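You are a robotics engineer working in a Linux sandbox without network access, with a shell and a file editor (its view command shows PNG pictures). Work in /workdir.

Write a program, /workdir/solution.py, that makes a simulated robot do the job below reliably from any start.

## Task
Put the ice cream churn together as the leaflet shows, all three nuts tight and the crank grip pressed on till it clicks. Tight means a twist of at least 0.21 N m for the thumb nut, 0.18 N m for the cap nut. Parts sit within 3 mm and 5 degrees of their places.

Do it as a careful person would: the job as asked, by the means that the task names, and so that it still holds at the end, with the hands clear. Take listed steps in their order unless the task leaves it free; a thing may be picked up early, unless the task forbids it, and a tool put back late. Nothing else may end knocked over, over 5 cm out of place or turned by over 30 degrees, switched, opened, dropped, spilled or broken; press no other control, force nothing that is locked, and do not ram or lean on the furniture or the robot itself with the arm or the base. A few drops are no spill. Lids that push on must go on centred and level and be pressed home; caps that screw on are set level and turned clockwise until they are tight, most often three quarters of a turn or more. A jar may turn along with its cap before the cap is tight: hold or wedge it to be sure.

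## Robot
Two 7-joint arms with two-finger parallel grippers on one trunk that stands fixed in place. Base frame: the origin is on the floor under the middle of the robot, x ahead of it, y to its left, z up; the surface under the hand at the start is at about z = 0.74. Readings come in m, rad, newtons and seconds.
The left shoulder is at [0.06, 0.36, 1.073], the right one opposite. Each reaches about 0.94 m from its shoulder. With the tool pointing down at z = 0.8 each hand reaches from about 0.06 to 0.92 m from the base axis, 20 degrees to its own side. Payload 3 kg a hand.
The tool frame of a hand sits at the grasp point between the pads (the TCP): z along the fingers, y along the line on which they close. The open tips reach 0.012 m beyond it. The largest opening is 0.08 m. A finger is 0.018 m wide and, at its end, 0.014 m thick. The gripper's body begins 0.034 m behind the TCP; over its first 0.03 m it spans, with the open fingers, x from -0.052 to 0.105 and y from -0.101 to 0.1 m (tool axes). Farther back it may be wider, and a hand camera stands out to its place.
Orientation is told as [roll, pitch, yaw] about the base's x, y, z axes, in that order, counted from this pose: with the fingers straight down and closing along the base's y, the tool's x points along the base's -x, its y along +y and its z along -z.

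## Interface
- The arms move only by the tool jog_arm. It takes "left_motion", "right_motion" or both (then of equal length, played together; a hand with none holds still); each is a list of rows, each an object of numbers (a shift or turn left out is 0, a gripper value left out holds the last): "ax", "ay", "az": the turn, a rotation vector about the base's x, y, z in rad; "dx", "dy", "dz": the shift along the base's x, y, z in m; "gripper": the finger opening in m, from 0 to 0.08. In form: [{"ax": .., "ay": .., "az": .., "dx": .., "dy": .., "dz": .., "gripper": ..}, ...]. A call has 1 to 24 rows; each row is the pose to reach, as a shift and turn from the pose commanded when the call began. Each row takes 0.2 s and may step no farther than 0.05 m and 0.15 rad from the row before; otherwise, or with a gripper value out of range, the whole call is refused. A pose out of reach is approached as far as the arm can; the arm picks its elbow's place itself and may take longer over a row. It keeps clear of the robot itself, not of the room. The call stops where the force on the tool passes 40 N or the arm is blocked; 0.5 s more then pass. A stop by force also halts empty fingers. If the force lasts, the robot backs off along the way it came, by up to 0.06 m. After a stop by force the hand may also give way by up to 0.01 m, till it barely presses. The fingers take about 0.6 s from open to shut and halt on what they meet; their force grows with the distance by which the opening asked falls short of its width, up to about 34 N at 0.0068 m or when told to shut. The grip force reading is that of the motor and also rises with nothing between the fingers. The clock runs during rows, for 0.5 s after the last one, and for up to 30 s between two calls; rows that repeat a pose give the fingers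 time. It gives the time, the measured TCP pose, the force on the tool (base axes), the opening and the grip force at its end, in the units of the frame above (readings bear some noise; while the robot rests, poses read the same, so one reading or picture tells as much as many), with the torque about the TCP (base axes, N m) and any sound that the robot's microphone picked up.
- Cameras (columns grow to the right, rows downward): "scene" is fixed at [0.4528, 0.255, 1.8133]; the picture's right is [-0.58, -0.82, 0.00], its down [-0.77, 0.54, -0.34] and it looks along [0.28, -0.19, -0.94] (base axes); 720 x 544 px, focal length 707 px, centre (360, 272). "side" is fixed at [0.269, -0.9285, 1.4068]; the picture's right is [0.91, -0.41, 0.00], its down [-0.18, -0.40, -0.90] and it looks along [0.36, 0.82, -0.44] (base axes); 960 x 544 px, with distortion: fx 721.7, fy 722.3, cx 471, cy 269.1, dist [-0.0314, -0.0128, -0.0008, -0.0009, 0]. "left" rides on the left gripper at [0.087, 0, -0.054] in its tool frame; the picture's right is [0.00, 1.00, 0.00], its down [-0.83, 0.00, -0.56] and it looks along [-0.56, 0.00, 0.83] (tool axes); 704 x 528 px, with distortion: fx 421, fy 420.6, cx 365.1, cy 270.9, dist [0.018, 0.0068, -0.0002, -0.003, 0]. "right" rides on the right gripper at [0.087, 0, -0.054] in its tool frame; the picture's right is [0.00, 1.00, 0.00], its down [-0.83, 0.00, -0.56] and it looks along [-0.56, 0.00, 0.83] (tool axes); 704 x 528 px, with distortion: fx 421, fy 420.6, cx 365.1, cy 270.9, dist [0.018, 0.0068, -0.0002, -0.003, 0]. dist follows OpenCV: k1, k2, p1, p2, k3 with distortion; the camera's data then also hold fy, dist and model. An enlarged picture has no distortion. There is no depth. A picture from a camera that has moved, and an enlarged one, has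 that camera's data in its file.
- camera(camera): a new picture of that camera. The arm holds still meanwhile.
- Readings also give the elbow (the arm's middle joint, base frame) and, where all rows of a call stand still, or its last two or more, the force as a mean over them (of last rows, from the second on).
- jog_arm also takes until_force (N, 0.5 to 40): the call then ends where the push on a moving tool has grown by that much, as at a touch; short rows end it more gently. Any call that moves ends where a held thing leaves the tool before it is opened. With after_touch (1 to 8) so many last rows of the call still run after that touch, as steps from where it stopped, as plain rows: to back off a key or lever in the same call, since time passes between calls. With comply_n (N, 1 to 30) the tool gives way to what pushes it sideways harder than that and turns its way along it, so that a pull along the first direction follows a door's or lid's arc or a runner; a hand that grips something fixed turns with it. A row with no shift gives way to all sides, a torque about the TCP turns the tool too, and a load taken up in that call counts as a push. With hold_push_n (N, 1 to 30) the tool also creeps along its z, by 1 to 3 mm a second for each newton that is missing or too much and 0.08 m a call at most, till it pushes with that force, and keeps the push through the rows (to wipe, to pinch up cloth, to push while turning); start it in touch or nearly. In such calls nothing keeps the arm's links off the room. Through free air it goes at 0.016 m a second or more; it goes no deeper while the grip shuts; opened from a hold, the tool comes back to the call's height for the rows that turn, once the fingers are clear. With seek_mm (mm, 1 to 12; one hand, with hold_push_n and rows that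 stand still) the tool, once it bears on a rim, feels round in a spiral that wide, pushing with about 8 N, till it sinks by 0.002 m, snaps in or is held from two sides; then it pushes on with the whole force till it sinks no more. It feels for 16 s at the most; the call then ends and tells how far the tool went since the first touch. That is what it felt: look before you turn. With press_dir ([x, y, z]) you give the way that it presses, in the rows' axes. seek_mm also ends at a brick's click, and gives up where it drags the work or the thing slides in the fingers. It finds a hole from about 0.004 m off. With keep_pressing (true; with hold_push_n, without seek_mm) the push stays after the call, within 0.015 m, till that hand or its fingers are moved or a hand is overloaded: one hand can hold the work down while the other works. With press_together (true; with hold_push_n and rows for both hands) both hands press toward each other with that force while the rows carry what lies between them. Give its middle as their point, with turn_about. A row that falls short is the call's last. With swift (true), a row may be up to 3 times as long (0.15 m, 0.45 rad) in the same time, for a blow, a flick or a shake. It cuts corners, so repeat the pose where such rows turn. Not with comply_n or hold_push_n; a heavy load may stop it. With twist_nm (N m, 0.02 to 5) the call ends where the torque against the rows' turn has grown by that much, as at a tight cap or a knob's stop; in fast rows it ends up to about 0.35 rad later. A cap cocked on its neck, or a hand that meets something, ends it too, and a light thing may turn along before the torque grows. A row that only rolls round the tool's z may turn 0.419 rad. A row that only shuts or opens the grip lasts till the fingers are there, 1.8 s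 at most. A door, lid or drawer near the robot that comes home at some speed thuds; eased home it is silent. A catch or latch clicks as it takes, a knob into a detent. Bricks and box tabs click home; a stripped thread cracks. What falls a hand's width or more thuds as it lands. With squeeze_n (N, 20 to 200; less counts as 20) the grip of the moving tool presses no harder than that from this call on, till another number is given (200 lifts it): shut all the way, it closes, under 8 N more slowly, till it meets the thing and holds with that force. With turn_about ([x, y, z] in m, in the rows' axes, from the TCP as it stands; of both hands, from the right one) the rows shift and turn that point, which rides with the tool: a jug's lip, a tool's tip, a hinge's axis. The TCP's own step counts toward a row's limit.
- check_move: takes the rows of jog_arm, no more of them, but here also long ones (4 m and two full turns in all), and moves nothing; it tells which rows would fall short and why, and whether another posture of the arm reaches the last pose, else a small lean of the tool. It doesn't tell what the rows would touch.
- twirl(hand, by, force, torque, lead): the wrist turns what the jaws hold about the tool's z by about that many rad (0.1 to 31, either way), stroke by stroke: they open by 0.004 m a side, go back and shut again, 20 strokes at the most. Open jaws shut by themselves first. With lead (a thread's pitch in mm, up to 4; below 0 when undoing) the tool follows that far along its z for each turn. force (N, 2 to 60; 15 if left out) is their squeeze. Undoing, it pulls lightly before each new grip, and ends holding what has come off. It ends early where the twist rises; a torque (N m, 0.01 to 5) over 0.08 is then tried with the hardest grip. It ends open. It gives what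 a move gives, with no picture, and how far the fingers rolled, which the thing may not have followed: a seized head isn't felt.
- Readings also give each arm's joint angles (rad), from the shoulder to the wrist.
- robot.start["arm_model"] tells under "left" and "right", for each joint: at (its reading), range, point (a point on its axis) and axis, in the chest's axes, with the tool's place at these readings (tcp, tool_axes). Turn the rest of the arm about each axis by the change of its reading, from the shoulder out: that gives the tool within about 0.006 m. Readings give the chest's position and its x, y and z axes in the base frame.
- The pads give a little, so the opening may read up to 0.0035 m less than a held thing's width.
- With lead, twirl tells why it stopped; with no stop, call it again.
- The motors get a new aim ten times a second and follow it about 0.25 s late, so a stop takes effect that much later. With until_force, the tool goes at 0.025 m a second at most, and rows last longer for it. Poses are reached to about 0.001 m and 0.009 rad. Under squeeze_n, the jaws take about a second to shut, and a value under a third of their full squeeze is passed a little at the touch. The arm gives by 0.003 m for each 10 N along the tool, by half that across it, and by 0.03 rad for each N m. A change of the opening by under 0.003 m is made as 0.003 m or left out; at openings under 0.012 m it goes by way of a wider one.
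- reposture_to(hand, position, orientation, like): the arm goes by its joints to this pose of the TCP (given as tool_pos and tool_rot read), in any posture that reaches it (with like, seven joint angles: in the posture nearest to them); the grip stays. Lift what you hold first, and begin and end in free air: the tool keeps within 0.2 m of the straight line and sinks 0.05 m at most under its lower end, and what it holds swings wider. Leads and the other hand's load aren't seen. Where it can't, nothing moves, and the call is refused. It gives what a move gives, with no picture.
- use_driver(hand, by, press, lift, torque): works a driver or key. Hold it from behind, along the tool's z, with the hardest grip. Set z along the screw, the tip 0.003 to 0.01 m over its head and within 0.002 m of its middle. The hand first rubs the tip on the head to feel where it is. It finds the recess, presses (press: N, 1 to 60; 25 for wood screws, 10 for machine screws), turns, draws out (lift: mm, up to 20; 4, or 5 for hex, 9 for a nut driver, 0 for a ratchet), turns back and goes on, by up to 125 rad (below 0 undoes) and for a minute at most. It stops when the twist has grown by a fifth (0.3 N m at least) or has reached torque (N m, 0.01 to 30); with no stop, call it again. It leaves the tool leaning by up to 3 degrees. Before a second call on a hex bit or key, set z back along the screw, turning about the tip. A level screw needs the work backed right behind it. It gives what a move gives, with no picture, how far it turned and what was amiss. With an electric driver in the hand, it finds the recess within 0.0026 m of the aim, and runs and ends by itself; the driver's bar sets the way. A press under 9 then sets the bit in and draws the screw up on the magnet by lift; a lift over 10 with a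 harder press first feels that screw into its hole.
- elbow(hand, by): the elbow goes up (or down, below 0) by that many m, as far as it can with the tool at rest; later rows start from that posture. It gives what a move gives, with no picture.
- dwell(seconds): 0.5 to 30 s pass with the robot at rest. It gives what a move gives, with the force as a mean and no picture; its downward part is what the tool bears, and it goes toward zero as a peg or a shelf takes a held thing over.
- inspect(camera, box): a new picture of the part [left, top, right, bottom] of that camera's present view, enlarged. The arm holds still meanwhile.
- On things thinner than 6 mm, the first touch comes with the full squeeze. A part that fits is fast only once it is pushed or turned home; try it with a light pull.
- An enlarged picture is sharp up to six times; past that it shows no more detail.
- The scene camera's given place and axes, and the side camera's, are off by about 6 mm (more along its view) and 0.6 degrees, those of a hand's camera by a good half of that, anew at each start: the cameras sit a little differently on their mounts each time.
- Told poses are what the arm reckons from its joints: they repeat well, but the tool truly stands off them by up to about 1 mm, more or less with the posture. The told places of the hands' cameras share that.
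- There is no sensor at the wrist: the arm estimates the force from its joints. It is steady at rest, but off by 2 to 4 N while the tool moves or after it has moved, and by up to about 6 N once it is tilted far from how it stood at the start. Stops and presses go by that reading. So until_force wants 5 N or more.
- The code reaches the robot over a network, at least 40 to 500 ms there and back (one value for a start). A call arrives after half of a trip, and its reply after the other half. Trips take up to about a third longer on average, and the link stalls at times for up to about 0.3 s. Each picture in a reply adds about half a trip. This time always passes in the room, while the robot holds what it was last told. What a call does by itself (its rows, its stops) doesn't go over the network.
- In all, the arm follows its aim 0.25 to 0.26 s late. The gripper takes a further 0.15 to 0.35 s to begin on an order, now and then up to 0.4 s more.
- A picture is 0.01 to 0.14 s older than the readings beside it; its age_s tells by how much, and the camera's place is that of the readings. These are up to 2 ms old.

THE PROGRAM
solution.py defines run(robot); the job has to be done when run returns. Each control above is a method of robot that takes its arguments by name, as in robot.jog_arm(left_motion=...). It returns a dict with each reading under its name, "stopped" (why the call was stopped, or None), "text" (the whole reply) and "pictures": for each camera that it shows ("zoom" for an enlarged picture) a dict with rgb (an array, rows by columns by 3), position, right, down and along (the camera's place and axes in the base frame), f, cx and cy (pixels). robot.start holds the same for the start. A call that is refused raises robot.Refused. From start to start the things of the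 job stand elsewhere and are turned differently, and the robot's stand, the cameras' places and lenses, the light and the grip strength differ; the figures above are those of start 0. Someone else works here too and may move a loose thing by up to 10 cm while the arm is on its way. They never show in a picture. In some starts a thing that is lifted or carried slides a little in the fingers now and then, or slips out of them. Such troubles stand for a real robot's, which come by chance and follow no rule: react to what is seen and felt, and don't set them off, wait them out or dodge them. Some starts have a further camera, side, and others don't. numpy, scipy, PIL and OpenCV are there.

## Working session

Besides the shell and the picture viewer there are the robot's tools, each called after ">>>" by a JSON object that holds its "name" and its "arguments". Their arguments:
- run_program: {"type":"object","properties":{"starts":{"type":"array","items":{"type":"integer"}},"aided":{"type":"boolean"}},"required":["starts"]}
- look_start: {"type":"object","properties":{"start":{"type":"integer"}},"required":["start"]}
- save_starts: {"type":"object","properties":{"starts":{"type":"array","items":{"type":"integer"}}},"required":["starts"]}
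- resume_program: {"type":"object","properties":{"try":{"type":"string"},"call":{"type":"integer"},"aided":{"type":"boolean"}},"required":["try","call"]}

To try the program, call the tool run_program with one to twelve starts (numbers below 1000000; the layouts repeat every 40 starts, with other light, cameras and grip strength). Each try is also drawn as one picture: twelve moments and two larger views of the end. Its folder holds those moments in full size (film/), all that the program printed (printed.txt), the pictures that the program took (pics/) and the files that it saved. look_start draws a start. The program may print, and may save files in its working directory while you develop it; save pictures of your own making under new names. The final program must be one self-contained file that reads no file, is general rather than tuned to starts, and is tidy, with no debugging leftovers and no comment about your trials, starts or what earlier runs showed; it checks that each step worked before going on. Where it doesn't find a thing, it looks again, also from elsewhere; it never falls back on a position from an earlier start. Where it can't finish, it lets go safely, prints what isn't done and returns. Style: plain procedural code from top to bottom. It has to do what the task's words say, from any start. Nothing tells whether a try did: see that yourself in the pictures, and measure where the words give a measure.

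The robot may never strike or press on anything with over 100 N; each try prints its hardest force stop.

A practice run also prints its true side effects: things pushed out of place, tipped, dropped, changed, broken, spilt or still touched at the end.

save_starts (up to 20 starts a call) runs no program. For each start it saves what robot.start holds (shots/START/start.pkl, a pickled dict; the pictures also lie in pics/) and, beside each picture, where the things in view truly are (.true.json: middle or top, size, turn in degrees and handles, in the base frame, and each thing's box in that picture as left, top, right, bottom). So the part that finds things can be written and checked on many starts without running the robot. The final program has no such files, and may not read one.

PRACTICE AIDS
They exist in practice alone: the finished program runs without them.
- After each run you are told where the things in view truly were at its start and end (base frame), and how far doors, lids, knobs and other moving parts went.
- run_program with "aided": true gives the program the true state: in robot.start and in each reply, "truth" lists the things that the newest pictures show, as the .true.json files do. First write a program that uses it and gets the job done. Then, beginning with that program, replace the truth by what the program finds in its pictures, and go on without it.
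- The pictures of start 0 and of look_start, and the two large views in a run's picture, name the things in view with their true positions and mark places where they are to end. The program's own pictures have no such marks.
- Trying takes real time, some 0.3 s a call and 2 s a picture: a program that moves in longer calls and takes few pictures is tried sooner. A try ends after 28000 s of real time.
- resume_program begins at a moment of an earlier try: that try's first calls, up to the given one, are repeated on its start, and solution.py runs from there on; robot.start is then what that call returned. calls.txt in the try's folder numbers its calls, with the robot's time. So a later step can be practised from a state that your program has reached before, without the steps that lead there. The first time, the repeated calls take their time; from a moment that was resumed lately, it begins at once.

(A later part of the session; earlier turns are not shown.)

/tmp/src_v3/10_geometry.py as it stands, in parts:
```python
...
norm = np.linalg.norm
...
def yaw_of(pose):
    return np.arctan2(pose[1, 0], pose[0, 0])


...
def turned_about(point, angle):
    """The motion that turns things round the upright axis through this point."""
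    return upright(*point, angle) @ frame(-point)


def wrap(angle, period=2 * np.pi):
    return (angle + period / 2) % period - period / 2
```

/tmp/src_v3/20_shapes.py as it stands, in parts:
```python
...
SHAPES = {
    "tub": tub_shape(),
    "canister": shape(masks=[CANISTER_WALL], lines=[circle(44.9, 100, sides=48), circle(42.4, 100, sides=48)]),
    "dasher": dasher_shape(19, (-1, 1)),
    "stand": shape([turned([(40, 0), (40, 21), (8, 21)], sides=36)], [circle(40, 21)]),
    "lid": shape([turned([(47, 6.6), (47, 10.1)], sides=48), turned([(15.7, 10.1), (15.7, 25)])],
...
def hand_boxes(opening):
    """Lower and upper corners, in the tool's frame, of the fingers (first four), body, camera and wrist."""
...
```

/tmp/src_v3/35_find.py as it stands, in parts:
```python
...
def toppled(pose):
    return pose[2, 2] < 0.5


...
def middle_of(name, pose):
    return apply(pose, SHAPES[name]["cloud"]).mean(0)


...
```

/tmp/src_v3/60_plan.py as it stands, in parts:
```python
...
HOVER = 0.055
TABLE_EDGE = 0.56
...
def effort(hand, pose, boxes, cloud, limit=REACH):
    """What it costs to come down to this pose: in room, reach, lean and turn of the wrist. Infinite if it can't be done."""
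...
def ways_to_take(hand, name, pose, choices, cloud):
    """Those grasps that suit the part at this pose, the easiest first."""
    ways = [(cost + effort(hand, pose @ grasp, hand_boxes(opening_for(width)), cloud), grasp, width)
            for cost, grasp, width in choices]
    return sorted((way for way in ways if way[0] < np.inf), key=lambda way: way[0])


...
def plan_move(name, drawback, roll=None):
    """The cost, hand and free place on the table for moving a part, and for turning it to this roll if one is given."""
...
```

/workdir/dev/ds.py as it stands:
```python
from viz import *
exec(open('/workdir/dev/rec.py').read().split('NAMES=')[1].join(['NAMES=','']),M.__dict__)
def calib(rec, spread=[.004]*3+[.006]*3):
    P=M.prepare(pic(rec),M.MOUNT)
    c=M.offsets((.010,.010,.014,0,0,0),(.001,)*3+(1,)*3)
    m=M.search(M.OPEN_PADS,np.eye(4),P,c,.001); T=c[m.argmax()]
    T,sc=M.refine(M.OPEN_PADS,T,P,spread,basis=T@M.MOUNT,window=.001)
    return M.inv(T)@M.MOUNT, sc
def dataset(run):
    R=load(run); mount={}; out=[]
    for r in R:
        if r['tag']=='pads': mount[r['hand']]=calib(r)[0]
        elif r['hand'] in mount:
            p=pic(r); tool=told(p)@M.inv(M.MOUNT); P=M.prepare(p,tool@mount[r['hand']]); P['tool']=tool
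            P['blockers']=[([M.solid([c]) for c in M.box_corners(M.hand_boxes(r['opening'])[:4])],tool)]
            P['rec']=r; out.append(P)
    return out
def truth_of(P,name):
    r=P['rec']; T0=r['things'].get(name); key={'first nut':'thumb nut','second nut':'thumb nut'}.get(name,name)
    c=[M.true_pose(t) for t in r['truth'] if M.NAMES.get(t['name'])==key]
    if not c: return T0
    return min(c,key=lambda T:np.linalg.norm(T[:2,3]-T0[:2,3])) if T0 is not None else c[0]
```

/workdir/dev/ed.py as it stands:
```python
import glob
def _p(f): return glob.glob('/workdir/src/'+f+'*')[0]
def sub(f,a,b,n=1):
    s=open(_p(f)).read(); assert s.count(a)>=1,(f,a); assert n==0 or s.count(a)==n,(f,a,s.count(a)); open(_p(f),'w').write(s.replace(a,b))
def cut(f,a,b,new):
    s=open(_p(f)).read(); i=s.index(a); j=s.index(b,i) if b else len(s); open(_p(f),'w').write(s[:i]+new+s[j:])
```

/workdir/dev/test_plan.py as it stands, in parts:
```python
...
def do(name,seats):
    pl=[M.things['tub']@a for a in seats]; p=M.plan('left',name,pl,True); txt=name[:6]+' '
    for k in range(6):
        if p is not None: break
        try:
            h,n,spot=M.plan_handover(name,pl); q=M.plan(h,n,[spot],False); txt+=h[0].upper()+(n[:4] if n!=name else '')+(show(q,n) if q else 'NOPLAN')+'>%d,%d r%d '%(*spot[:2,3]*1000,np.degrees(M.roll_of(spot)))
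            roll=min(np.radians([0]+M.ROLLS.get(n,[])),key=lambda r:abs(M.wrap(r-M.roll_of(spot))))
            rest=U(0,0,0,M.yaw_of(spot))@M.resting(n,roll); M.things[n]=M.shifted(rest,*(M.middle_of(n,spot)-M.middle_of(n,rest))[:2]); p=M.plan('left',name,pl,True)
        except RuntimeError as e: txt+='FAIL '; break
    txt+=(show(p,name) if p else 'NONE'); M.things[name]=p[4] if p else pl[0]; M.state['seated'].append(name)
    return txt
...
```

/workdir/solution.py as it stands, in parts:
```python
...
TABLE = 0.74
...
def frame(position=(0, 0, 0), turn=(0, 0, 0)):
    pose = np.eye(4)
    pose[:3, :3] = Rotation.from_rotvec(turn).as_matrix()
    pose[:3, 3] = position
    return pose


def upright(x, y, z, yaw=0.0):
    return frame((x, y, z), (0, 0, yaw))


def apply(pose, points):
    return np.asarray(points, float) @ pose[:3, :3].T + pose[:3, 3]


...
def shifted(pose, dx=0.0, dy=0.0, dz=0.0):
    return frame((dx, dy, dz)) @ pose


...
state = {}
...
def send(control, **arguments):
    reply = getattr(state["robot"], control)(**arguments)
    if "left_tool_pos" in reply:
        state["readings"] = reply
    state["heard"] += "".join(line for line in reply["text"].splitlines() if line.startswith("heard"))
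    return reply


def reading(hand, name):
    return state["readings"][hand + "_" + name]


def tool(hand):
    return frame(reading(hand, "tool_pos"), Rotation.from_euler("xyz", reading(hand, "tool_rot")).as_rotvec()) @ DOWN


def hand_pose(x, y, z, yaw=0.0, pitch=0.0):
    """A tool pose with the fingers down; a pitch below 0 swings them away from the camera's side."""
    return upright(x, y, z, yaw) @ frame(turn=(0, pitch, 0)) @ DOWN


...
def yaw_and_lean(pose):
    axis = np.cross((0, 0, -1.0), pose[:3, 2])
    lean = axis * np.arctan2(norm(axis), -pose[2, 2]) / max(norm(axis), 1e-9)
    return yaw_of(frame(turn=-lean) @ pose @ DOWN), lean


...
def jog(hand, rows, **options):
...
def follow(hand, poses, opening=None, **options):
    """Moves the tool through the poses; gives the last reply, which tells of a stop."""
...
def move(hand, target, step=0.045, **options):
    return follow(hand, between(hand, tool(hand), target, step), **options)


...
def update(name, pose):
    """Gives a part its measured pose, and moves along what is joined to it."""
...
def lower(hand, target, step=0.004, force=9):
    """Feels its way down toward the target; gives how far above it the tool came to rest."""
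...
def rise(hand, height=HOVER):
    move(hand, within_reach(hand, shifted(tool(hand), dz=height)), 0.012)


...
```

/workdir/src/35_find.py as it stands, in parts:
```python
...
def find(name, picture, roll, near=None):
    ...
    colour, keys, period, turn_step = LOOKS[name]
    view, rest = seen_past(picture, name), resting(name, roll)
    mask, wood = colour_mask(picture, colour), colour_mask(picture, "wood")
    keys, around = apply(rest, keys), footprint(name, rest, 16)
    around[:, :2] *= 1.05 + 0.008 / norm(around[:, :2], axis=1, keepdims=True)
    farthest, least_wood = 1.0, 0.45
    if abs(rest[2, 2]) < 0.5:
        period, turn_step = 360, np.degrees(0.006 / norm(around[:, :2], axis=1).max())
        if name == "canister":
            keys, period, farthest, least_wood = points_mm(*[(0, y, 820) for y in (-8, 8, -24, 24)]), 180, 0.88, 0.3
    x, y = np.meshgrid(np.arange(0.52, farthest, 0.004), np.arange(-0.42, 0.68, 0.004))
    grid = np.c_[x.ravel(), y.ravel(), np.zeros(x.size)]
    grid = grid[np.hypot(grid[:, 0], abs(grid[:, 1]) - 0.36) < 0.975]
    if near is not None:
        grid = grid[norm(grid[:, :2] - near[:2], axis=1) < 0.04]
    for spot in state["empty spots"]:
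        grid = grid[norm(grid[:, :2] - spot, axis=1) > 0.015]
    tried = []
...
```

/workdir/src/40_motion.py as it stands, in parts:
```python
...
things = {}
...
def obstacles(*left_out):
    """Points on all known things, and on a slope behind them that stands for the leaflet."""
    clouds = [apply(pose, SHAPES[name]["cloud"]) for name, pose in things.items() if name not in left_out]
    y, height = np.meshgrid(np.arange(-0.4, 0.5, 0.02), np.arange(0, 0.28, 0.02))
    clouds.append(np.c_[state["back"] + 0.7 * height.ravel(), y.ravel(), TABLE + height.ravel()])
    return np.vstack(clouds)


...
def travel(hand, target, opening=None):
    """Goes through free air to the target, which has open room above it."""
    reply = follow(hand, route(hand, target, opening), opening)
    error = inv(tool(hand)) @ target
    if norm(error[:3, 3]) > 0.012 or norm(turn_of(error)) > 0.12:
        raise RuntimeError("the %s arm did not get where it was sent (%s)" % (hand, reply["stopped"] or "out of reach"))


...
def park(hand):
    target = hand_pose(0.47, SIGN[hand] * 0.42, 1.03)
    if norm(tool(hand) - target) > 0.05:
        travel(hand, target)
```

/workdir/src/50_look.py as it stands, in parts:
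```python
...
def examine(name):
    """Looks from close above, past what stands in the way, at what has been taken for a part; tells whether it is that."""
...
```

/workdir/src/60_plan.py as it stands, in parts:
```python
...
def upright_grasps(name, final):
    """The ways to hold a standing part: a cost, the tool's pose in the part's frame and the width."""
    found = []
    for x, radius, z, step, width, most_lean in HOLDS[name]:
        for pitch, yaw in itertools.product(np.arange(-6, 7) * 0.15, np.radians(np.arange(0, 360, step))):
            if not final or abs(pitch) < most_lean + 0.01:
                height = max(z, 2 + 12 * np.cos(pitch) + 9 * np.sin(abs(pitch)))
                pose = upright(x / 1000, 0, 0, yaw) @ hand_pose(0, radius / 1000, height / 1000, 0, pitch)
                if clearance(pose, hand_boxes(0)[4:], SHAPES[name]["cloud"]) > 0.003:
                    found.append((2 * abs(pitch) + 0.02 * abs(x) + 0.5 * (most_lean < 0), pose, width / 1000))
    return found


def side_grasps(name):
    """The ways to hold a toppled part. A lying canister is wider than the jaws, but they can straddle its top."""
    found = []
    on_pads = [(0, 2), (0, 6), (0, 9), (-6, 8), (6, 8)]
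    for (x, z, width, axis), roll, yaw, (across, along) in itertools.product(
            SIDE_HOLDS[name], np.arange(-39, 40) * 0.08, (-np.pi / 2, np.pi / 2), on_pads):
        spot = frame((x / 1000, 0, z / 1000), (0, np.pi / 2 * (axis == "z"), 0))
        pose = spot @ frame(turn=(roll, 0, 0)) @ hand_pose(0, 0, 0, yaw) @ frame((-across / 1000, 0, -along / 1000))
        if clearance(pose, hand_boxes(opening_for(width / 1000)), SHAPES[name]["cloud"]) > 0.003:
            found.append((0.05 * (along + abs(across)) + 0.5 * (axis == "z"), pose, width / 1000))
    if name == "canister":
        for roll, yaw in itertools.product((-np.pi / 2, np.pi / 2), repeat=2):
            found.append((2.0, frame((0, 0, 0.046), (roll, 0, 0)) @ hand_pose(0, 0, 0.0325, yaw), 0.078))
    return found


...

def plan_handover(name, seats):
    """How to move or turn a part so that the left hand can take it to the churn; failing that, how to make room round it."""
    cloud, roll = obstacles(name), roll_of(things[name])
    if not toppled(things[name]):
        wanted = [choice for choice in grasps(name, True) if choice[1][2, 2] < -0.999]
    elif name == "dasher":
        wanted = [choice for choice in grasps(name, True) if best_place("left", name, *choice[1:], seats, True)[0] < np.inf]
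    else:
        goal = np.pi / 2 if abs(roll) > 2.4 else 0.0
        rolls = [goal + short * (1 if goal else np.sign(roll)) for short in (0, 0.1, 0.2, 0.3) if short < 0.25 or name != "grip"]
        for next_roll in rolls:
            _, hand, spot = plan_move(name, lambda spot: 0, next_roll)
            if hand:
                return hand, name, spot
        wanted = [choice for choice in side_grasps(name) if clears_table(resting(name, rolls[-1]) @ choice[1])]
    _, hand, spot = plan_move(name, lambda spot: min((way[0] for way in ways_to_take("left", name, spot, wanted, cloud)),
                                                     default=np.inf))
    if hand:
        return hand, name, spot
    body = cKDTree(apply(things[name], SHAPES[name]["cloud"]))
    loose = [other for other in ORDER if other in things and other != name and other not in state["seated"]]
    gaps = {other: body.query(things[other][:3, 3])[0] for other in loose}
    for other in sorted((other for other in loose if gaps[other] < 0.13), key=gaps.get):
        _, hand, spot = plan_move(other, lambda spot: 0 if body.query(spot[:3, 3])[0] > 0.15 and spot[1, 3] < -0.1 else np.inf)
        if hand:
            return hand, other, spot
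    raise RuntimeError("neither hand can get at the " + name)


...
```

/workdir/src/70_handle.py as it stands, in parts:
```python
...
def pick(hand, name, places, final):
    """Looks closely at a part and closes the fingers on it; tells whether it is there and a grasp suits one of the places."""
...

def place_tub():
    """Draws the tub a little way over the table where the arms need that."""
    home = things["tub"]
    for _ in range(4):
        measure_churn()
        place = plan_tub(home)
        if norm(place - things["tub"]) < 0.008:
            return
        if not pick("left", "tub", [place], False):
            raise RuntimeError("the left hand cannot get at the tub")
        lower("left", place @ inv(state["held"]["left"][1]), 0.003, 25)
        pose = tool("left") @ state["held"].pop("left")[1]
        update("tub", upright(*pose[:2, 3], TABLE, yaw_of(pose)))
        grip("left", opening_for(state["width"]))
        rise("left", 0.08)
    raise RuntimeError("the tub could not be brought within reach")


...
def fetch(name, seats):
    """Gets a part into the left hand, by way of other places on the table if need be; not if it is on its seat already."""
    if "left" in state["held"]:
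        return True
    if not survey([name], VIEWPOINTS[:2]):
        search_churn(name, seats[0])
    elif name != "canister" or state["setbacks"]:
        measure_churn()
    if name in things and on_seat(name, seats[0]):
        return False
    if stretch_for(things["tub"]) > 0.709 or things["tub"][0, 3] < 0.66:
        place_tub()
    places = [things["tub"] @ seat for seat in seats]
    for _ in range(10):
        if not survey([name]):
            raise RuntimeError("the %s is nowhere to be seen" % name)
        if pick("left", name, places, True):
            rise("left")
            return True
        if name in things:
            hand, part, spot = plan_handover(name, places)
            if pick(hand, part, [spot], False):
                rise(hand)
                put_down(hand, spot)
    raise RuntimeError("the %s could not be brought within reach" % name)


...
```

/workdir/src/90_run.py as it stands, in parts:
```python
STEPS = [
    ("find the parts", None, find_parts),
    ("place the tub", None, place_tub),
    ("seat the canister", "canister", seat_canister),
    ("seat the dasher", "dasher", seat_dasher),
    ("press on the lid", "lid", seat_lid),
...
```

```bash
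cd /workdir; cat runs/039_start48/printed.txt | cut -c1-200
```

```text
over ([0.613, 0.403, 0.785], -147.0, 90) hand [0.6133 0.4037 0.8493] -57.3 F [-1.0, 0.9, -3.4] 0.0738
0.02410000000000001
touch ([0.613, 0.402, 0.785], -148.0, 90) hand [0.613  0.4033 0.8241] -57.5 F [-1.9, 1.6, 4.6] 0.0716
yaw ([0.614, 0.402, 0.785], -130.0, 90) hand [0.6126 0.4029 0.8215] -40.3 F [0.2, -0.4, -0.6] 0.0748
yaw ([0.615, 0.401, 0.785], -113.0, 90) hand [0.6124 0.4026 0.8217] -23.4 F [0.2, 1.5, 1.9] 0.0745
yaw ([0.616, 0.402, 0.785], -112.0, 90) hand [0.6137 0.4029 0.8261] -22.6 F [2.7, 2.0, -2.9] 0.0742
yaw ([0.616, 0.402, 0.785], -112.0, 90) hand [0.6138 0.4032 0.8272] -5.6 F [-1.4, 1.0, -0.8] 0.0742
shift ([0.622, 0.404, 0.785], -107.0, 90) hand [0.6342 0.4032 0.8273] -5.7 F [-1.4, 0.3, 2.9] 0.0744
shift ([0.622, 0.389, 0.785], -106.0, 90) hand [0.6341 0.3831 0.8276] -5.6 F [-0.7, 3.7, -1.6] 0.0745
shift ([0.616, 0.386, 0.785], -102.0, 90) hand [0.6143 0.3834 0.827 ] -5.6 F [-0.3, 1.2, -4.0] 0.0742
shift ([0.619, 0.399, 0.785], -105.0, 90) hand [0.6137 0.4029 0.827 ] -5.6 F [0.7, -1.0, -1.6] 0.0744
up ([0.619, 0.399, 0.785], -105.0, 90) hand [0.6136 0.4036 0.8862] -5.6 F [-1.9, 0.5, -2.4] 0.0742
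                                                                                                                                                                                                        
```

```bash
cd /workdir; cat > dev/exp_can.py <<'EOF'

def show(tag,rep=None):
    r=send('camera',camera='left'); T={t['name']:t for t in r['truth']}
    t=T.get('churn canister')
    print(tag,t and (t['centre'],t['yaw'],t['tilt']),'hand',tool('left')[:3,3].round(4),'%.1f'%np.degrees(yaw_and_lean(tool('left'))[0]),'F',reading('left','wrist_force'),reading('left','opening'),rep and rep['stopped'] and rep['stopped'][:70])
def run(robot):
    state.update({"robot": robot, "readings": robot.start, "heard":"", "held":{}})
    c=np.array([0.613,0.403]); yaw=np.radians(-147.5+90)
    move('left',hand_pose(*c,0.95,yaw),opening=0.074); move('left',hand_pose(*c,0.85,yaw)); show('over')
    print(lower('left',hand_pose(*c,0.80,yaw),0.002,8)); show('touch')
    z=tool('left')[2,3]
    for k in range(4):
        r=jog('left',[dict(az=0.04*(i+1)) for i in range(10)],hold_push_n=10); show('yaw',r)
    for d in ((0.004,0),(0,-0.004),(-0.004,0),(0,0.004)):
        r=jog('left',[dict(dx=d[0]*(i+1),dy=d[1]*(i+1)) for i in range(10)],hold_push_n=10); show('shift',r)
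    r=jog('left',[dict(dx=0.002*(i+1),dy=-0.003*(i+1),az=-0.07*(i+1)) for i in range(24)],hold_push_n=10); show('both',r)
    rise('left',0.06); show('up')
    print(' '*1500)
EOF
cat src/*.py dev/exp_can.py | sed 's/^\( *\)note(.*#D$/\1pass/' | grep -v '#D$' > solution.py
```

```text
(no output)
```

>>> {"name": "resume_program", "arguments": {"try": "027_start48", "call": 21, "aided": true}}

```text
start 48: the program ran to its end; ended at 91 s after 27 calls; force stops 0; side effects: none; picture: runs/040_start48/film.png
truly, at the start (base frame, m): churn tub middle [0.766, 0.131, 0.821], turned -87.0 degrees; churn canister middle [0.655, 0.331, 0.79], turned -100.0 degrees; dasher middle [0.834, 0.325, 0.82], turned -108.0 degrees; canister lid middle [0.762, 0.493, 0.753], turned -124.0 degrees; churn bridge middle [0.676, -0.043, 0.746], turned -3.0 degrees; churn crank middle [0.883, -0.095, 0.758], turned -95.0 degrees; thumb nut middle [0.679, -0.115, 0.747], turned -104.0 degrees; thumb nut middle [0.604, -0.143, 0.747], turned -114.0 degrees; cap nut middle [0.822, -0.081, 0.75], turned -82.0 degrees; crank grip middle [0.662, -0.194, 0.763], turned -64.0 degrees
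truly, at the end (base frame, m): churn tub middle [0.766, 0.131, 0.821], turned -87.0 degrees; churn canister middle [0.691, 0.392, 0.785], turned -166.0 degrees; dasher middle [0.834, 0.325, 0.82], turned -108.0 degrees; canister lid middle [0.762, 0.493, 0.753], turned -124.0 degrees; churn bridge middle [0.676, -0.043, 0.746], turned -3.0 degrees; churn crank middle [0.883, -0.095, 0.758], turned -95.0 degrees; thumb nut middle [0.679, -0.115, 0.747], turned -104.0 degrees; thumb nut middle [0.604, -0.143, 0.747], turned -114.0 degrees; cap nut middle [0.822, -0.081, 0.75], turned -82.0 degrees; crank grip middle [0.662, -0.194, 0.763], turned -64.0 degrees; dasher stand middle [0.834, 0.325, 0.751], turned -108.0 degrees; jar lid middle [0.676, -0.705, 0.76], turned -90.0 degrees; churn leaflet middle [1.094, 0.122, 0.873], turned -96.0 degrees
 [-0.2, 0.8, -0.7] 0.074 stopped in row 4 (left hand): the held thing left the tool; the comman
yaw ([0.616, 0.403, 0.785], -98.0, 90) hand [0.617  0.4027 0.8235] -7.6 F [2.2, 1.3, 8.2] 0.072 None
yaw ([0.615, 0.402, 0.785], -75.0, 90) hand [0.6168 0.402  0.8235] 15.4 F [-0.7, 1.7, 10.5] 0.0721 None
shift ([0.634, 0.397, 0.785], -74.0, 90) hand [0.6556 0.4025 0.824 ] 15.9 F [-5.1, 1.4, 11.8] 0.0712 None
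shift ([0.637, 0.358, 0.785], -74.0, 90) hand [0.6566 0.3635 0.8234] 16.1 F [-0.5, 2.2, 10.1] 0.0721 None
shift ([0.633, 0.356, 0.785], -74.0, 90) hand [0.6482 0.3609 0.8221] 15.9 F [0.1, -0.2, -0.9] 0.0742 stopped in row 5 (left hand): the held thing left the tool; the comman
shift ([0.629, 0.395, 0.785], -74.0, 90) hand [0.6485 0.4007 0.8219] 15.9 F [-3.0, 0.6, 4.1] 0.074 None
both ([0.684, 0.385, 0.788], -164.0, 86) hand [0.6968 0.3293 0.8242] -80.2 F [-4.3, 0.0, 9.8] 0.072 None
up ([0.691, 0.392, 0.785], -166.0, 90) hand [0.696  0.3295 0.8784] -80.2 F [-0.9, 0.0, -4.0] 0.0751 None
```

```bash
cd /workdir; cat runs/040_start48/printed.txt | cut -c1-220
```

```text
over ([0.613, 0.403, 0.785], -147.0, 90) hand [0.6136 0.403  0.8503] -57.0 F [-0.6, 0.8, -3.2] 0.0738 None
0.02410000000000001
touch ([0.613, 0.403, 0.785], -147.0, 90) hand [0.613  0.4028 0.8241] -57.4 F [0.6, 1.7, 1.8] 0.0716 None
yaw ([0.615, 0.402, 0.785], -124.0, 90) hand [0.6135 0.403  0.8204] -34.7 F [-3.6, 3.0, 9.4] 0.0759 None
yaw ([0.616, 0.402, 0.785], -120.0, 90) hand [0.6146 0.4017 0.824 ] -29.8 F [-0.2, 0.8, -0.7] 0.074 stopped in row 4 (left hand): the held thing left the tool; the comman
yaw ([0.616, 0.403, 0.785], -98.0, 90) hand [0.617  0.4027 0.8235] -7.6 F [2.2, 1.3, 8.2] 0.072 None
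yaw ([0.615, 0.402, 0.785], -75.0, 90) hand [0.6168 0.402  0.8235] 15.4 F [-0.7, 1.7, 10.5] 0.0721 None
shift ([0.634, 0.397, 0.785], -74.0, 90) hand [0.6556 0.4025 0.824 ] 15.9 F [-5.1, 1.4, 11.8] 0.0712 None
shift ([0.637, 0.358, 0.785], -74.0, 90) hand [0.6566 0.3635 0.8234] 16.1 F [-0.5, 2.2, 10.1] 0.0721 None
shift ([0.633, 0.356, 0.785], -74.0, 90) hand [0.6482 0.3609 0.8221] 15.9 F [0.1, -0.2, -0.9] 0.0742 stopped in row 5 (left hand): the held thing left the tool; the comman
shift ([0.629, 0.395, 0.785], -74.0, 90) hand [0.6485 0.4007 0.8219] 15.9 F [-3.0, 0.6, 4.1] 0.074 None
both ([0.684, 0.385, 0.788], -164.0, 86) hand [0.6968 0.3293 0.8242] -80.2 F [-4.3, 0.0, 9.8] 0.072 None
up ([0.691, 0.392, 0.785], -166.0, 90) hand [0.696  0.3295 0.8784] -80.2 F [-0.9, 0.0, -4.0] 0.0751 None
                                                                                                                                                                                                                            
```

```bash
cd /workdir; cat > dev/exp_can.py <<'EOF'

def show(tag,rep=None):
    r=send('camera',camera='left'); T={t['name']:t for t in r['truth']}
    t=T.get('churn canister')
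    print(tag,t and (t['centre'],t['yaw'],t['tilt']),'hand',tool('left')[:3,3].round(4),'%.1f'%np.degrees(yaw_and_lean(tool('left'))[0]),'F',reading('left','wrist_force'),reading('left','opening'),rep and rep['stopped'] and rep['stopped'][:70], state['heard'])
def run(robot):
    state.update({"robot": robot, "readings": robot.start, "heard":"", "held":{}})
    pivot=upright(0.6405,0.361,TABLE,np.radians(-147.5+270))
    def at(tilt,gap=0.0):
        c=apply(frame(turn=(0,-tilt,0)),(0.1,0,0.08))
        return pivot@hand_pose(c[0]+0.010+gap,0,c[2]-0.004+0.008*tilt,np.pi)
    move('left',shifted(at(0,0.012),dz=0.12),opening=0.02); move('left',shifted(at(0,0.012),dz=0.04)); show('over')
    print(lower('left',at(0,0.012))); show('down')
    r=move('left',at(0),0.003); show('touch',r)
    for a in np.arange(0,1.0,0.2):
        r=follow('left',[at(a+k*0.025) for k in range(1,9)]); show('tilt %.1f'%(a+.2),r)
    rise('left',0.06); show('up')
    print(' '*1500)
EOF
cat src/*.py dev/exp_can.py | sed 's/^\( *\)note(.*#D$/\1pass/' | grep -v '#D$' > solution.py
```

```text
(no output)
```

>>> {"name": "resume_program", "arguments": {"try": "027_start48", "call": 21, "aided": true}}

```text
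start 48: the program ran to its end; ended at 73 s after 19 calls; force stops 0; side effects: none; picture: runs/041_start48/film.png
truly, at the start (base frame, m): churn tub middle [0.766, 0.131, 0.821], turned -87.0 degrees; churn canister middle [0.655, 0.331, 0.79], turned -100.0 degrees; dasher middle [0.834, 0.325, 0.82], turned -108.0 degrees; canister lid middle [0.762, 0.493, 0.753], turned -124.0 degrees; churn bridge middle [0.676, -0.043, 0.746], turned -3.0 degrees; churn crank middle [0.883, -0.095, 0.758], turned -95.0 degrees; thumb nut middle [0.679, -0.115, 0.747], turned -104.0 degrees; thumb nut middle [0.604, -0.143, 0.747], turned -114.0 degrees; cap nut middle [0.822, -0.081, 0.75], turned -82.0 degrees; crank grip middle [0.662, -0.194, 0.763], turned -64.0 degrees
truly, at the end (base frame, m): churn tub middle [0.766, 0.131, 0.821], turned -87.0 degrees; churn canister middle [0.628, 0.385, 0.785], turned -148.0 degrees; dasher middle [0.834, 0.325, 0.82], turned -108.0 degrees; canister lid middle [0.762, 0.493, 0.753], turned -124.0 degrees; churn bridge middle [0.676, -0.043, 0.746], turned -3.0 degrees; churn crank middle [0.883, -0.095, 0.758], turned -95.0 degrees; thumb nut middle [0.679, -0.115, 0.747], turned -104.0 degrees; thumb nut middle [0.604, -0.143, 0.747], turned -114.0 degrees; cap nut middle [0.822, -0.081, 0.75], turned -82.0 degrees; crank grip middle [0.662, -0.194, 0.763], turned -64.0 degrees; dasher stand middle [0.834, 0.325, 0.751], turned -108.0 degrees; jar lid middle [0.676, -0.705, 0.76], turned -90.0 degrees
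.403, 0.785], -147.0, 90) hand [0.5745 0.4639 0.8561] -57.5 F [-2.8, 1.3, -2.5] 0.0198 None 
-1.1102230246251565e-16
down ([0.613, 0.403, 0.785], -147.0, 90) hand [0.5746 0.4638 0.816 ] -57.5 F [-1.2, 2.1, -1.7] 0.0198 None 
touch ([0.615, 0.404, 0.785], -147.0, 90) hand [0.5814 0.4542 0.8154] -57.5 F [-0.8, 2.2, -2.5] 0.0198 None 
tilt 0.2 ([0.625, 0.389, 0.785], -147.0, 90) hand [0.5913 0.4382 0.8363] -57.5 F [0.2, 0.9, -3.4] 0.0198 None 
tilt 0.4 ([0.628, 0.385, 0.785], -148.0, 90) hand [0.6026 0.4211 0.8517] -57.5 F [-0.8, -0.3, -2.0] 0.0198 None 
tilt 0.6 ([0.628, 0.385, 0.785], -148.0, 90) hand [0.6152 0.4011 0.8632] -57.4 F [0.3, 2.0, -2.0] 0.0198 None 
tilt 0.8 ([0.628, 0.385, 0.785], -148.0, 90) hand [0.628  0.3791 0.8697] -57.4 F [1.2, 1.2, -4.0] 0.0198 None 
tilt 1.0 ([0.628, 0.385, 0.785], -148.0, 90) hand [0.6418 0.3592 0.8721] -57.5 F [-0.7, -0.2, -3.7] 0.0198 None 
up ([0.628, 0.385, 0.785], -148.0, 90) hand [0.6422 0.3583 0.9315] -57.4 F [-0.2, 0.2, -2.1] 0.0198 None
```

```bash
cd /workdir; cat runs/041_start48/printed.txt | cut -c1-220
```

```text
over ([0.613, 0.403, 0.785], -147.0, 90) hand [0.5745 0.4639 0.8561] -57.5 F [-2.8, 1.3, -2.5] 0.0198 None 
-1.1102230246251565e-16
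down ([0.613, 0.403, 0.785], -147.0, 90) hand [0.5746 0.4638 0.816 ] -57.5 F [-1.2, 2.1, -1.7] 0.0198 None 
touch ([0.615, 0.404, 0.785], -147.0, 90) hand [0.5814 0.4542 0.8154] -57.5 F [-0.8, 2.2, -2.5] 0.0198 None 
tilt 0.2 ([0.625, 0.389, 0.785], -147.0, 90) hand [0.5913 0.4382 0.8363] -57.5 F [0.2, 0.9, -3.4] 0.0198 None 
tilt 0.4 ([0.628, 0.385, 0.785], -148.0, 90) hand [0.6026 0.4211 0.8517] -57.5 F [-0.8, -0.3, -2.0] 0.0198 None 
tilt 0.6 ([0.628, 0.385, 0.785], -148.0, 90) hand [0.6152 0.4011 0.8632] -57.4 F [0.3, 2.0, -2.0] 0.0198 None 
tilt 0.8 ([0.628, 0.385, 0.785], -148.0, 90) hand [0.628  0.3791 0.8697] -57.4 F [1.2, 1.2, -4.0] 0.0198 None 
tilt 1.0 ([0.628, 0.385, 0.785], -148.0, 90) hand [0.6418 0.3592 0.8721] -57.5 F [-0.7, -0.2, -3.7] 0.0198 None 
up ([0.628, 0.385, 0.785], -148.0, 90) hand [0.6422 0.3583 0.9315] -57.4 F [-0.2, 0.2, -2.1] 0.0198 None 
                                                                                                                                                                                                                            
```

```bash
cd /workdir/dev; python3 - <<'EOF'
from ed import *
sub('60','''    """The ways to hold a toppled part. A lying canister is wider than the jaws, but they can straddle its top."""''','''    """The ways to hold a toppled part."""''')
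cut('60','''    if name == "canister":
        for roll, yaw in itertools.product((-np.pi / 2, np.pi / 2), repeat=2):''','''    return found


def grasps(''','')
sub('60','''def plan_handover(name, seats):''','''def rolling_way(spot):
    """The poses of the left hand, astride the lying canister, that roll it to the spot and turn it there; none if it can't."""
    start, cloud = things["canister"], obstacles("canister")
    middle, end, turn = middle_of("canister", start), middle_of("canister", spot), wrap(yaw_of(spot) - yaw_of(start))
    motions = [frame((end - middle) * share) for share in np.linspace(0, 1, int(norm(end - middle) / 0.015) + 2)]
    motions += [turned_about(end, angle) @ motions[-1] for angle in np.linspace(0, turn, int(abs(turn) / 0.1) + 2)]
    room, body = cKDTree(cloud), apply(start, SHAPES["canister"]["cloud"][::3])
    gaps = [min(room.query(points, distance_upper_bound=0.01)[0].min(), points[:, 0].min() - TABLE_EDGE + 0.04, 0.008)
            for points in (apply(motion, body) for motion in motions)]
    for side in (-np.pi / 2, np.pi / 2) if min(gaps) > gaps[0] - 0.002 else ():
        way = [motion @ hand_pose(*middle[:2], TABLE + 0.08, yaw_of(start) + side) for motion in motions]
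        if all(effort("left", pose, hand_boxes(0.08), cloud) < np.inf for pose in way):
            return way
    return []


def plan_roll(drawback):
    """The cost, hand and place for rolling and turning the lying canister, which is too wide for the jaws."""
    start, options = things["canister"], []
    for distance, turn in itertools.product(np.arange(-7, 8) * 0.02, np.arange(-10, 11) * 0.3):
        spot = shifted(turned_about(middle_of("canister", start), turn) @ start, *distance * start[:3, 0])
        options.append((10 * abs(distance) + 0.3 * abs(turn) + drawback(spot), "left", spot))
    options = sorted((option for option in options if option[0] < np.inf), key=lambda option: option[0])
    return next((option for option in options if norm(option[2] - start) > 0.01 and rolling_way(option[2])), (np.inf, None, None))


def plan_handover(name, seats):''')
sub('60','''    _, hand, spot = plan_move(name, lambda spot: min((way[0] for way in ways_to_take("left", name, spot, wanted, cloud)),
                                                     default=np.inf))
    if hand:
''','''
    def drawback(spot):
        return min((way[0] for way in ways_to_take("left", name, spot, wanted, cloud)), default=np.inf)

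    _, hand, spot = plan_roll(drawback) if name == "canister" and toppled(things[name]) else plan_move(name, drawback)
    if hand:
''')
sub('70','''def place_tub():''','''def roll_canister(spot):
    """Presses the open jaws lightly on the top of the lying canister and leads it to the spot."""
    way = rolling_way(spot)
    park("right")
    travel("left", shifted(way[0], dz=HOVER), 0.08)
    lower("left", shifted(way[0], dz=-0.01), 0.002, 8)
    for pose in way[1:] + way[-1:]:
        move("left", shifted(pose, dz=tool("left")[2, 3] - pose[2, 3]), 0.004, hold_push_n=8)
    rise("left")
    things["canister"] = spot
    examine("canister")


def place_tub():''')
sub('70','''            if pick(hand, part, [spot], False):
''','''            if part == "canister" and toppled(spot):
                roll_canister(spot)
            elif pick(hand, part, [spot], False):
''')
EOF
cd ..; dev/mk; cat dev/test_mc.py
```

```text
1856 solution.py
"""dev/test_mc.py part count seed: planner on a part toppled at random"""
from test_plan import *
name=sys.argv[1]; rng=np.random.default_rng(int(sys.argv[3])); okn=0
for k in range(int(sys.argv[2])):
    s=int(rng.integers(24)); setup(s); M.state['setbacks']=1
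    for n,seats in SEATS:
        if n==name: break
        M.things[n]=M.things['tub']@seats[0]; M.state['seated'].append(n)
    home=M.things[name][:2,3] if name in('canister','dasher') or rng.random()<.55 else np.array([.68,-.1])
    ground=M.cKDTree(M.obstacles(name)[:,:2])
    while True:
        roll=np.radians(rng.choice(M.ROLLS[name] if 'nut' not in name or name=='cap nut' else [180,180,180,90]))
        T=U(*(home+rng.normal(0,.045 if name in('canister','dasher') else .035,2)),0,rng.uniform(0,6.28))@M.resting(name,roll)
        pts=M.apply(T,M.SHAPES[name]['cloud'])[:,:2]
        if ground.query(pts)[0].min()>.003 and pts[:,0].mean()>.55: break
    M.things[name]=T; t0=time.time(); txt=do(name,seats); okn+='NONE' not in txt
    print(s,'%d,%d y%d r%d'%(*M.middle_of(name,T)[:2]*1000,np.degrees(M.yaw_of(T)),np.degrees(roll)),'%.0fs'%(time.time()-t0),txt.replace(' x0',''),flush=True)
print(name,okn,'of',k+1)
```

```bash
cd /workdir/dev; sed -i "s/h,n,spot=M.plan_handover(name,pl); q=M.plan(h,n,\[spot\],False); txt/h,n,spot=M.plan_handover(name,pl); q=M.plan(h,n,[spot],False) if not (n=='canister' and M.toppled(spot)) else None; txt/; s/if q else 'NOPLAN')/if q else 'ROLL' if n=='canister' and M.toppled(spot) else 'NOPLAN')/" test_plan.py; (timeout 500 python3 test_mc.py canister 20 1 > /tmp/mc1.txt 2>&1 &) ; timeout 500 python3 test_mc.py canister 20 2; sleep 20; cat /tmp/mc1.txt
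```

```text
20 611,312 y33 r90 22s canist LROLL>627,359 r89 L0.5(l0.93)>660,360 r0 -0.4(l0.00)
8 706,316 y19 r-90 21s canist LROLL>708,266 r-89 L1.0(l0.93)>700,280 r0 0.0(l0.00)
13 610,394 y53 r90 23s canist LROLL>622,442 r89 L0.5(l0.93)>660,420 r0 -0.3(l0.00)
17 584,342 y-132 r90 21s canist LROLL>633,335 r89 L0.6(l0.93)>660,340 r0 0.0(l0.00)
22 585,357 y67 r-90 21s canist LROLL>635,352 r-89 L0.7(l0.93)>660,360 r0 -0.3(l0.00)
7 631,372 y-80 r90 3s canist L0.7(l0.93)>660,420 r0 -0.2(l0.00)
23 614,383 y-41 r-90 3s canist L0.6(l0.93)>660,340 r0 -0.3(l0.00)
2 644,378 y146 r-90 3s canist L0.6(l0.93)>680,420 r0 -0.3(l0.00)
16 689,412 y-61 r-90 19s canist LROLL>681,362 r-89 L0.7(l0.93)>680,360 r0 -0.2(l0.00)
10 582,379 y-107 r90 20s canist LROLL>632,379 r89 L0.7(l0.93)>660,360 r0 -0.3(l0.00)
5 623,295 y138 r-90 3s canist L0.6(l0.93)>660,320 r0 -0.3(l0.00)
10 632,358 y65 r-90 20s canist LROLL>681,351 r-89 L0.6(l0.93)>680,360 r0 0.1(l0.00)
18 612,433 y-89 r90 3s canist L0.6(l0.93)>660,420 r0 -0.3(l0.00)
1 631,298 y-12 r-90 4s canist L0.6(l0.93)>660,240 r0 -0.3(l0.00)
13 603,390 y4 r-90 4s canist L0.7(l0.93)>660,340 r0 -0.3(l0.00)
7 616,317 y39 r90 24s canist LROLL>641,360 r89 L0.5(l0.93)>660,420 r0 -0.3(l0.00)
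7 592,364 y131 r90 3s canist L1.0(l0.93)>660,420 r0 -0.3(l0.00)
18 611,346 y75 r-90 3s canist L0.7(l0.93)>660,340 r0 -0.2(l0.00)
18 572,295 y102 r90 21s canist LROLL>546,219 r89 L0.5(l0.93)>660,260 r0 -0.1(l0.00)
16 658,415 y66 r-90 19s canist LROLL>708,409 r-89 L0.9(l0.85)>700,400 r0 -0.4(l0.00)
canister 20 of 20
11 653,304 y-18 r-90 3s canist L0.7(l0.93)>660,260 r0 -0.3(l0.00)
5 637,216 y147 r90 22s canist LROLL>623,168 r89 L0.6(l0.93)>660,240 r0 -0.3(l0.00)
15 688,350 y-166 r-90 23s canist LROLL>608,373 r-89 L0.5(l0.93)>660,380 r0 -0.3(l0.00)
19 670,329 y163 r90 4s canist L0.6(l0.93)>660,300 r0 -0.1(l0.00)
23 668,310 y94 r90 20s canist LROLL>640,269 r89 L0.6(l0.93)>660,260 r0 -0.3(l0.00)
0 664,408 y-7 r-90 3s canist L0.7(l0.93)>660,360 r0 0.1(l0.00)
17 603,413 y-29 r90 3s canist L0.5(l0.93)>660,380 r0 -0.3(l0.00)
10 643,254 y22 r90 20s canist LROLL>668,298 r89 L0.5(l0.93)>660,300 r0 -0.1(l0.00)
10 611,298 y93 r-90 3s canist L0.7(l0.93)>660,300 r0 -0.1(l0.00)
8 650,335 y-89 r-90 19s canist LROLL>620,295 r-89 L0.6(l0.93)>660,300 r0 0.0(l0.00)
1 636,342 y-76 r90 3s canist L0.6(l0.93)>660,360 r0 -0.3(l0.00)
20 667,308 y29 r90 21s canist LROLL>617,315 r89 L0.5(l0.93)>660,320 r0 0.0(l0.00)
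5 658,240 y169 r-90 22s canist LROLL>661,288 r-89 L0.5(l0.93)>660,280 r0 -0.3(l0.00)
14 675,361 y-100 r90 3s canist L0.6(l0.93)>720,360 r0 -0.3(l0.00)
9 619,328 y-129 r-90 23s canist LROLL>636,375 r-89 L0.4(l0.93)>660,320 r0 0.0(l0.00)
20 560,342 y173 r-90 3s canist L0.4(l0.93)>660,400 r0 -0.4(l0.00)
8 618,364 y8 r-90 3s canist L0.7(l0.93)>660,320 r0 -0.3(l0.00)
11 601,223 y-41 r-90 3s canist L0.9(l0.85)>660,200 r0 -0.3(l0.00)
1 644,310 y76 r-90 3s canist L0.6(l0.93)>680,300 r0 -0.1(l0.00)
20 674,361 y59 r-90 18s canist LROLL>723,349 r-89 L0.6(l0.93)>720,340 r0 -0.3(l0.00)
canister 20 of 20
```

```bash
cd /workdir; cat dev/forced.py dev/fast.py; cat dev/drop.py | head -40
```

```text
# forced drops: each listed part is let fall once, tilted, after it has been lifted
_rise=rise; _todo=None
def rise(hand,height=HOVER):
    global _todo,_rng
    if _todo is None:
        _rng=np.random.default_rng(int(state["robot"].start["pictures"]["left"]["f"]*1000)+SEED)
        _todo={"first nut","second nut","crank","cap nut","grip"}|({"canister"} if _rng.random()<.45 else set())|({"dasher"} if _rng.random()<.6 else set())
    _rise(hand,height)
    name=state["held"].get(hand,[None])[0]
    if name in _todo and height==HOVER:
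        _todo.discard(name); p=tool(hand); a=_rng.uniform(-1.8,1.8)+np.pi/2
        up={"canister":0,"dasher":0}.get(name,_rng.uniform(0,.04)); tilt={"canister":.75,"dasher":.2,"cap nut":.8}.get(name,.55)
        T=frame(p[:3,3]+(0,0,up),tilt*np.array([np.cos(a),np.sin(a),0]))@frame(turn=turn_of(p))
        if name=="dasher": T=shifted(T,dx=-.05)
        for k in range(8):
            if clearance(T,hand_boxes(.06),obstacles(name))>.02 and headroom(T,load_boxes(hand)[:-1])>.01: break
            T=shifted(T,dz=.015)
        move(hand,within_reach(hand,T)); grip(hand,.06); send("dwell",seconds=1.5)
        move(hand,within_reach(hand,hand_pose(*tool(hand)[:2,3],max(tool(hand)[2,3],.95),yaw_and_lean(tool(hand))[0]))); grip(hand,0)
        print("  FORCED",name); check_hold(hand)
SEED=0
# go on with the next step after a failure
_STEPS=list(STEPS)
def _guard(title,name,step):
    def f():
        if state["setbacks"]>=4 and name in ORDER[4:]:
            print("  GAVE UP",name); things.pop(name,None)
            for h in list(state["held"]): put_down(h,state["spot"])
            if name=="crank": things["crank"]=upright(0,0,0); raise RuntimeError("no crank")
            return
        step()
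    return title,name,f
STEPS[:]=[_guard(*s) for s in _STEPS]
def screw_down(name, height):
    if 'left' in state['held']: release("left")
def fork_crank(): pass
_confirm=confirm
def confirm(name,*a):
    if 'nut' in name: rise('left'); state['seated'].append(name)
    else: _confirm(name,*a)
def _only_fetch_grip():
    seats=[upright(0,-.0547,0.16,turn) for turn in ANY_TURN]
    if fetch("grip",seats): hold_over("grip",seats,.046); put_down("left",state["spot"])
    state["seated"].append("grip")
STEPS[-2:]=[("fetch the grip","grip",_only_fetch_grip)]
def _drop(name, rng, tilt):
    for hand in (("left","right") if things[name][1,3]>0 else ("right","left")):
        if plan(hand,name,[things[name]],False) and pick(hand,name,[things[name]],False): break
    else: return False
    rise(hand)
    p=tool(hand); a=rng.uniform(0,6.28)
    T=frame(p[:3,3]+(0,0,rng.uniform(.03,.09)),tilt*np.array([np.cos(a),np.sin(a),0]))@frame(turn=turn_of(p))
    T=within_reach(hand,T)
    move(hand,T); state["held"].pop(hand); things.pop(name)
    grip(hand,.06); send("dwell",seconds=1.5)
    move(hand,within_reach(hand,hand_pose(*tool(hand)[:2,3],max(tool(hand)[2,3],.95),yaw_and_lean(tool(hand))[0])))
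    return True
def _init(robot):
    state.update({"robot": robot, "readings": robot.start, "mount": {hand: MOUNT for hand in SIGN}, "back": 0.9,
                  "held": {}, "seated": [], "forked": False, "heard": "",
                  "setbacks": 0, "aim": None, "failed poses": [], "empty spots": []})
    return np.random.default_rng(int(robot.start["pictures"]["left"]["f"]*1000))
def _run(robot):
    rng=_init(robot)
    survey(list(LOOKS)); calibrate("right")
    for name in ["grip","cap nut","crank","second nut","first nut","lid","dasher","canister"]:
        try: _drop(name,rng,rng.uniform(.1,.55))
        except RuntimeError as e: print("Setback",e); state["held"].clear()
    truth={}
    for hand,x,y,z,yaw in VIEWPOINTS[:3]:
        park(OTHER[hand]); travel(hand,hand_pose(x,y,z,yaw),.08); state['tag']='view'; look(hand)
        for t in LOG[-1]['truth']: truth[(t['name'],round(t['centre'][0],2),round(t['centre'][1],2))]=t
    for t in sorted(truth.values(),key=lambda t:t['centre'][1]):
        n=NAMES.get(t['name'])
        if n and n not in ('tub','stand','bridge'):
            print('REST',n,t['centre'],'yaw',t['yaw'],'tilt',t['tilt'],t['foot_top_z'])
            if t['tilt']>3 and t['centre'][2]>.7:
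                c=np.array(t['centre']); hand='left' if c[1]>0 else 'right'; park(OTHER[hand])
                T=within_reach(hand,hand_pose(c[0]-.02,c[1],.93))
                while clearance(T,hand_boxes(.08),obstacles())<.025: T=within_reach(hand,shifted(T,dz=.02))
                travel(hand,T,.08); state['tag']='over '+n; look(hand)
                r=max(t['size'])/2+.01
                state['tag']='zoom '+n; look(hand,c+np.array([(r,r,0),(-r,-r,0),(r,-r,0),(-r,r,0)]))
```

```bash
cd /workdir; sed -i 's/; check_hold(hand)//; s/grip(hand,0)$/print("  FORCED",name); grip(hand,0)/; /^        print("  FORCED",name)$/d' dev/forced.py; cat > dev/exp_48.py <<'EOF'

def _again(step):
    def f():
        state['setbacks']=max(state['setbacks'],1); step()
    return f
STEPS[:]=[(t,n,_again(f)) for t,n,f in STEPS[:1]+STEPS[2:3]]
EOF
dev/mk dev/exp_48.py
```

```text
1862 solution.py
```

>>> {"name": "resume_program", "arguments": {"try": "027_start48", "call": 21, "aided": true}}

```text
start 48: the program ran to its end; ended at 62 s after 6 calls; force stops 0; side effects: none; picture: runs/042_start48/film.png
truly, at the start (base frame, m): churn tub middle [0.766, 0.131, 0.821], turned -87.0 degrees; churn canister middle [0.655, 0.331, 0.79], turned -100.0 degrees; dasher middle [0.834, 0.325, 0.82], turned -108.0 degrees; canister lid middle [0.762, 0.493, 0.753], turned -124.0 degrees; churn bridge middle [0.676, -0.043, 0.746], turned -3.0 degrees; churn crank middle [0.883, -0.095, 0.758], turned -95.0 degrees; thumb nut middle [0.679, -0.115, 0.747], turned -104.0 degrees; thumb nut middle [0.604, -0.143, 0.747], turned -114.0 degrees; cap nut middle [0.822, -0.081, 0.75], turned -82.0 degrees; crank grip middle [0.662, -0.194, 0.763], turned -64.0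 degrees
truly, at the end (base frame, m): churn tub middle [0.766, 0.131, 0.821], turned -87.0 degrees; churn canister middle [0.613, 0.403, 0.785], turned -147.0 degrees; dasher middle [0.834, 0.325, 0.82], turned -108.0 degrees; canister lid middle [0.762, 0.493, 0.753], turned -124.0 degrees; churn bridge middle [0.676, -0.043, 0.746], turned -3.0 degrees; churn crank middle [0.883, -0.095, 0.758], turned -95.0 degrees; thumb nut middle [0.679, -0.115, 0.747], turned -104.0 degrees; thumb nut middle [0.604, -0.143, 0.747], turned -114.0 degrees; cap nut middle [0.822, -0.081, 0.75], turned -82.0 degrees; crank grip middle [0.662, -0.194, 0.763], turned -64.0 degrees; jar lid middle [0.676, -0.705, 0.76], turned -90.0 degrees
~~~~~~~~~~~~~~~~~^^^^^^
KeyError: 'left'
Not done: find the parts; seat the canister
                                                                                                                                                                                                                                                                                                                                                                                                                                                                                                                                                                                                                                                                                                                                                                                                                                                                                                                                                                                                                                                                                                                                                                                                                                                
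END 0 seated
```

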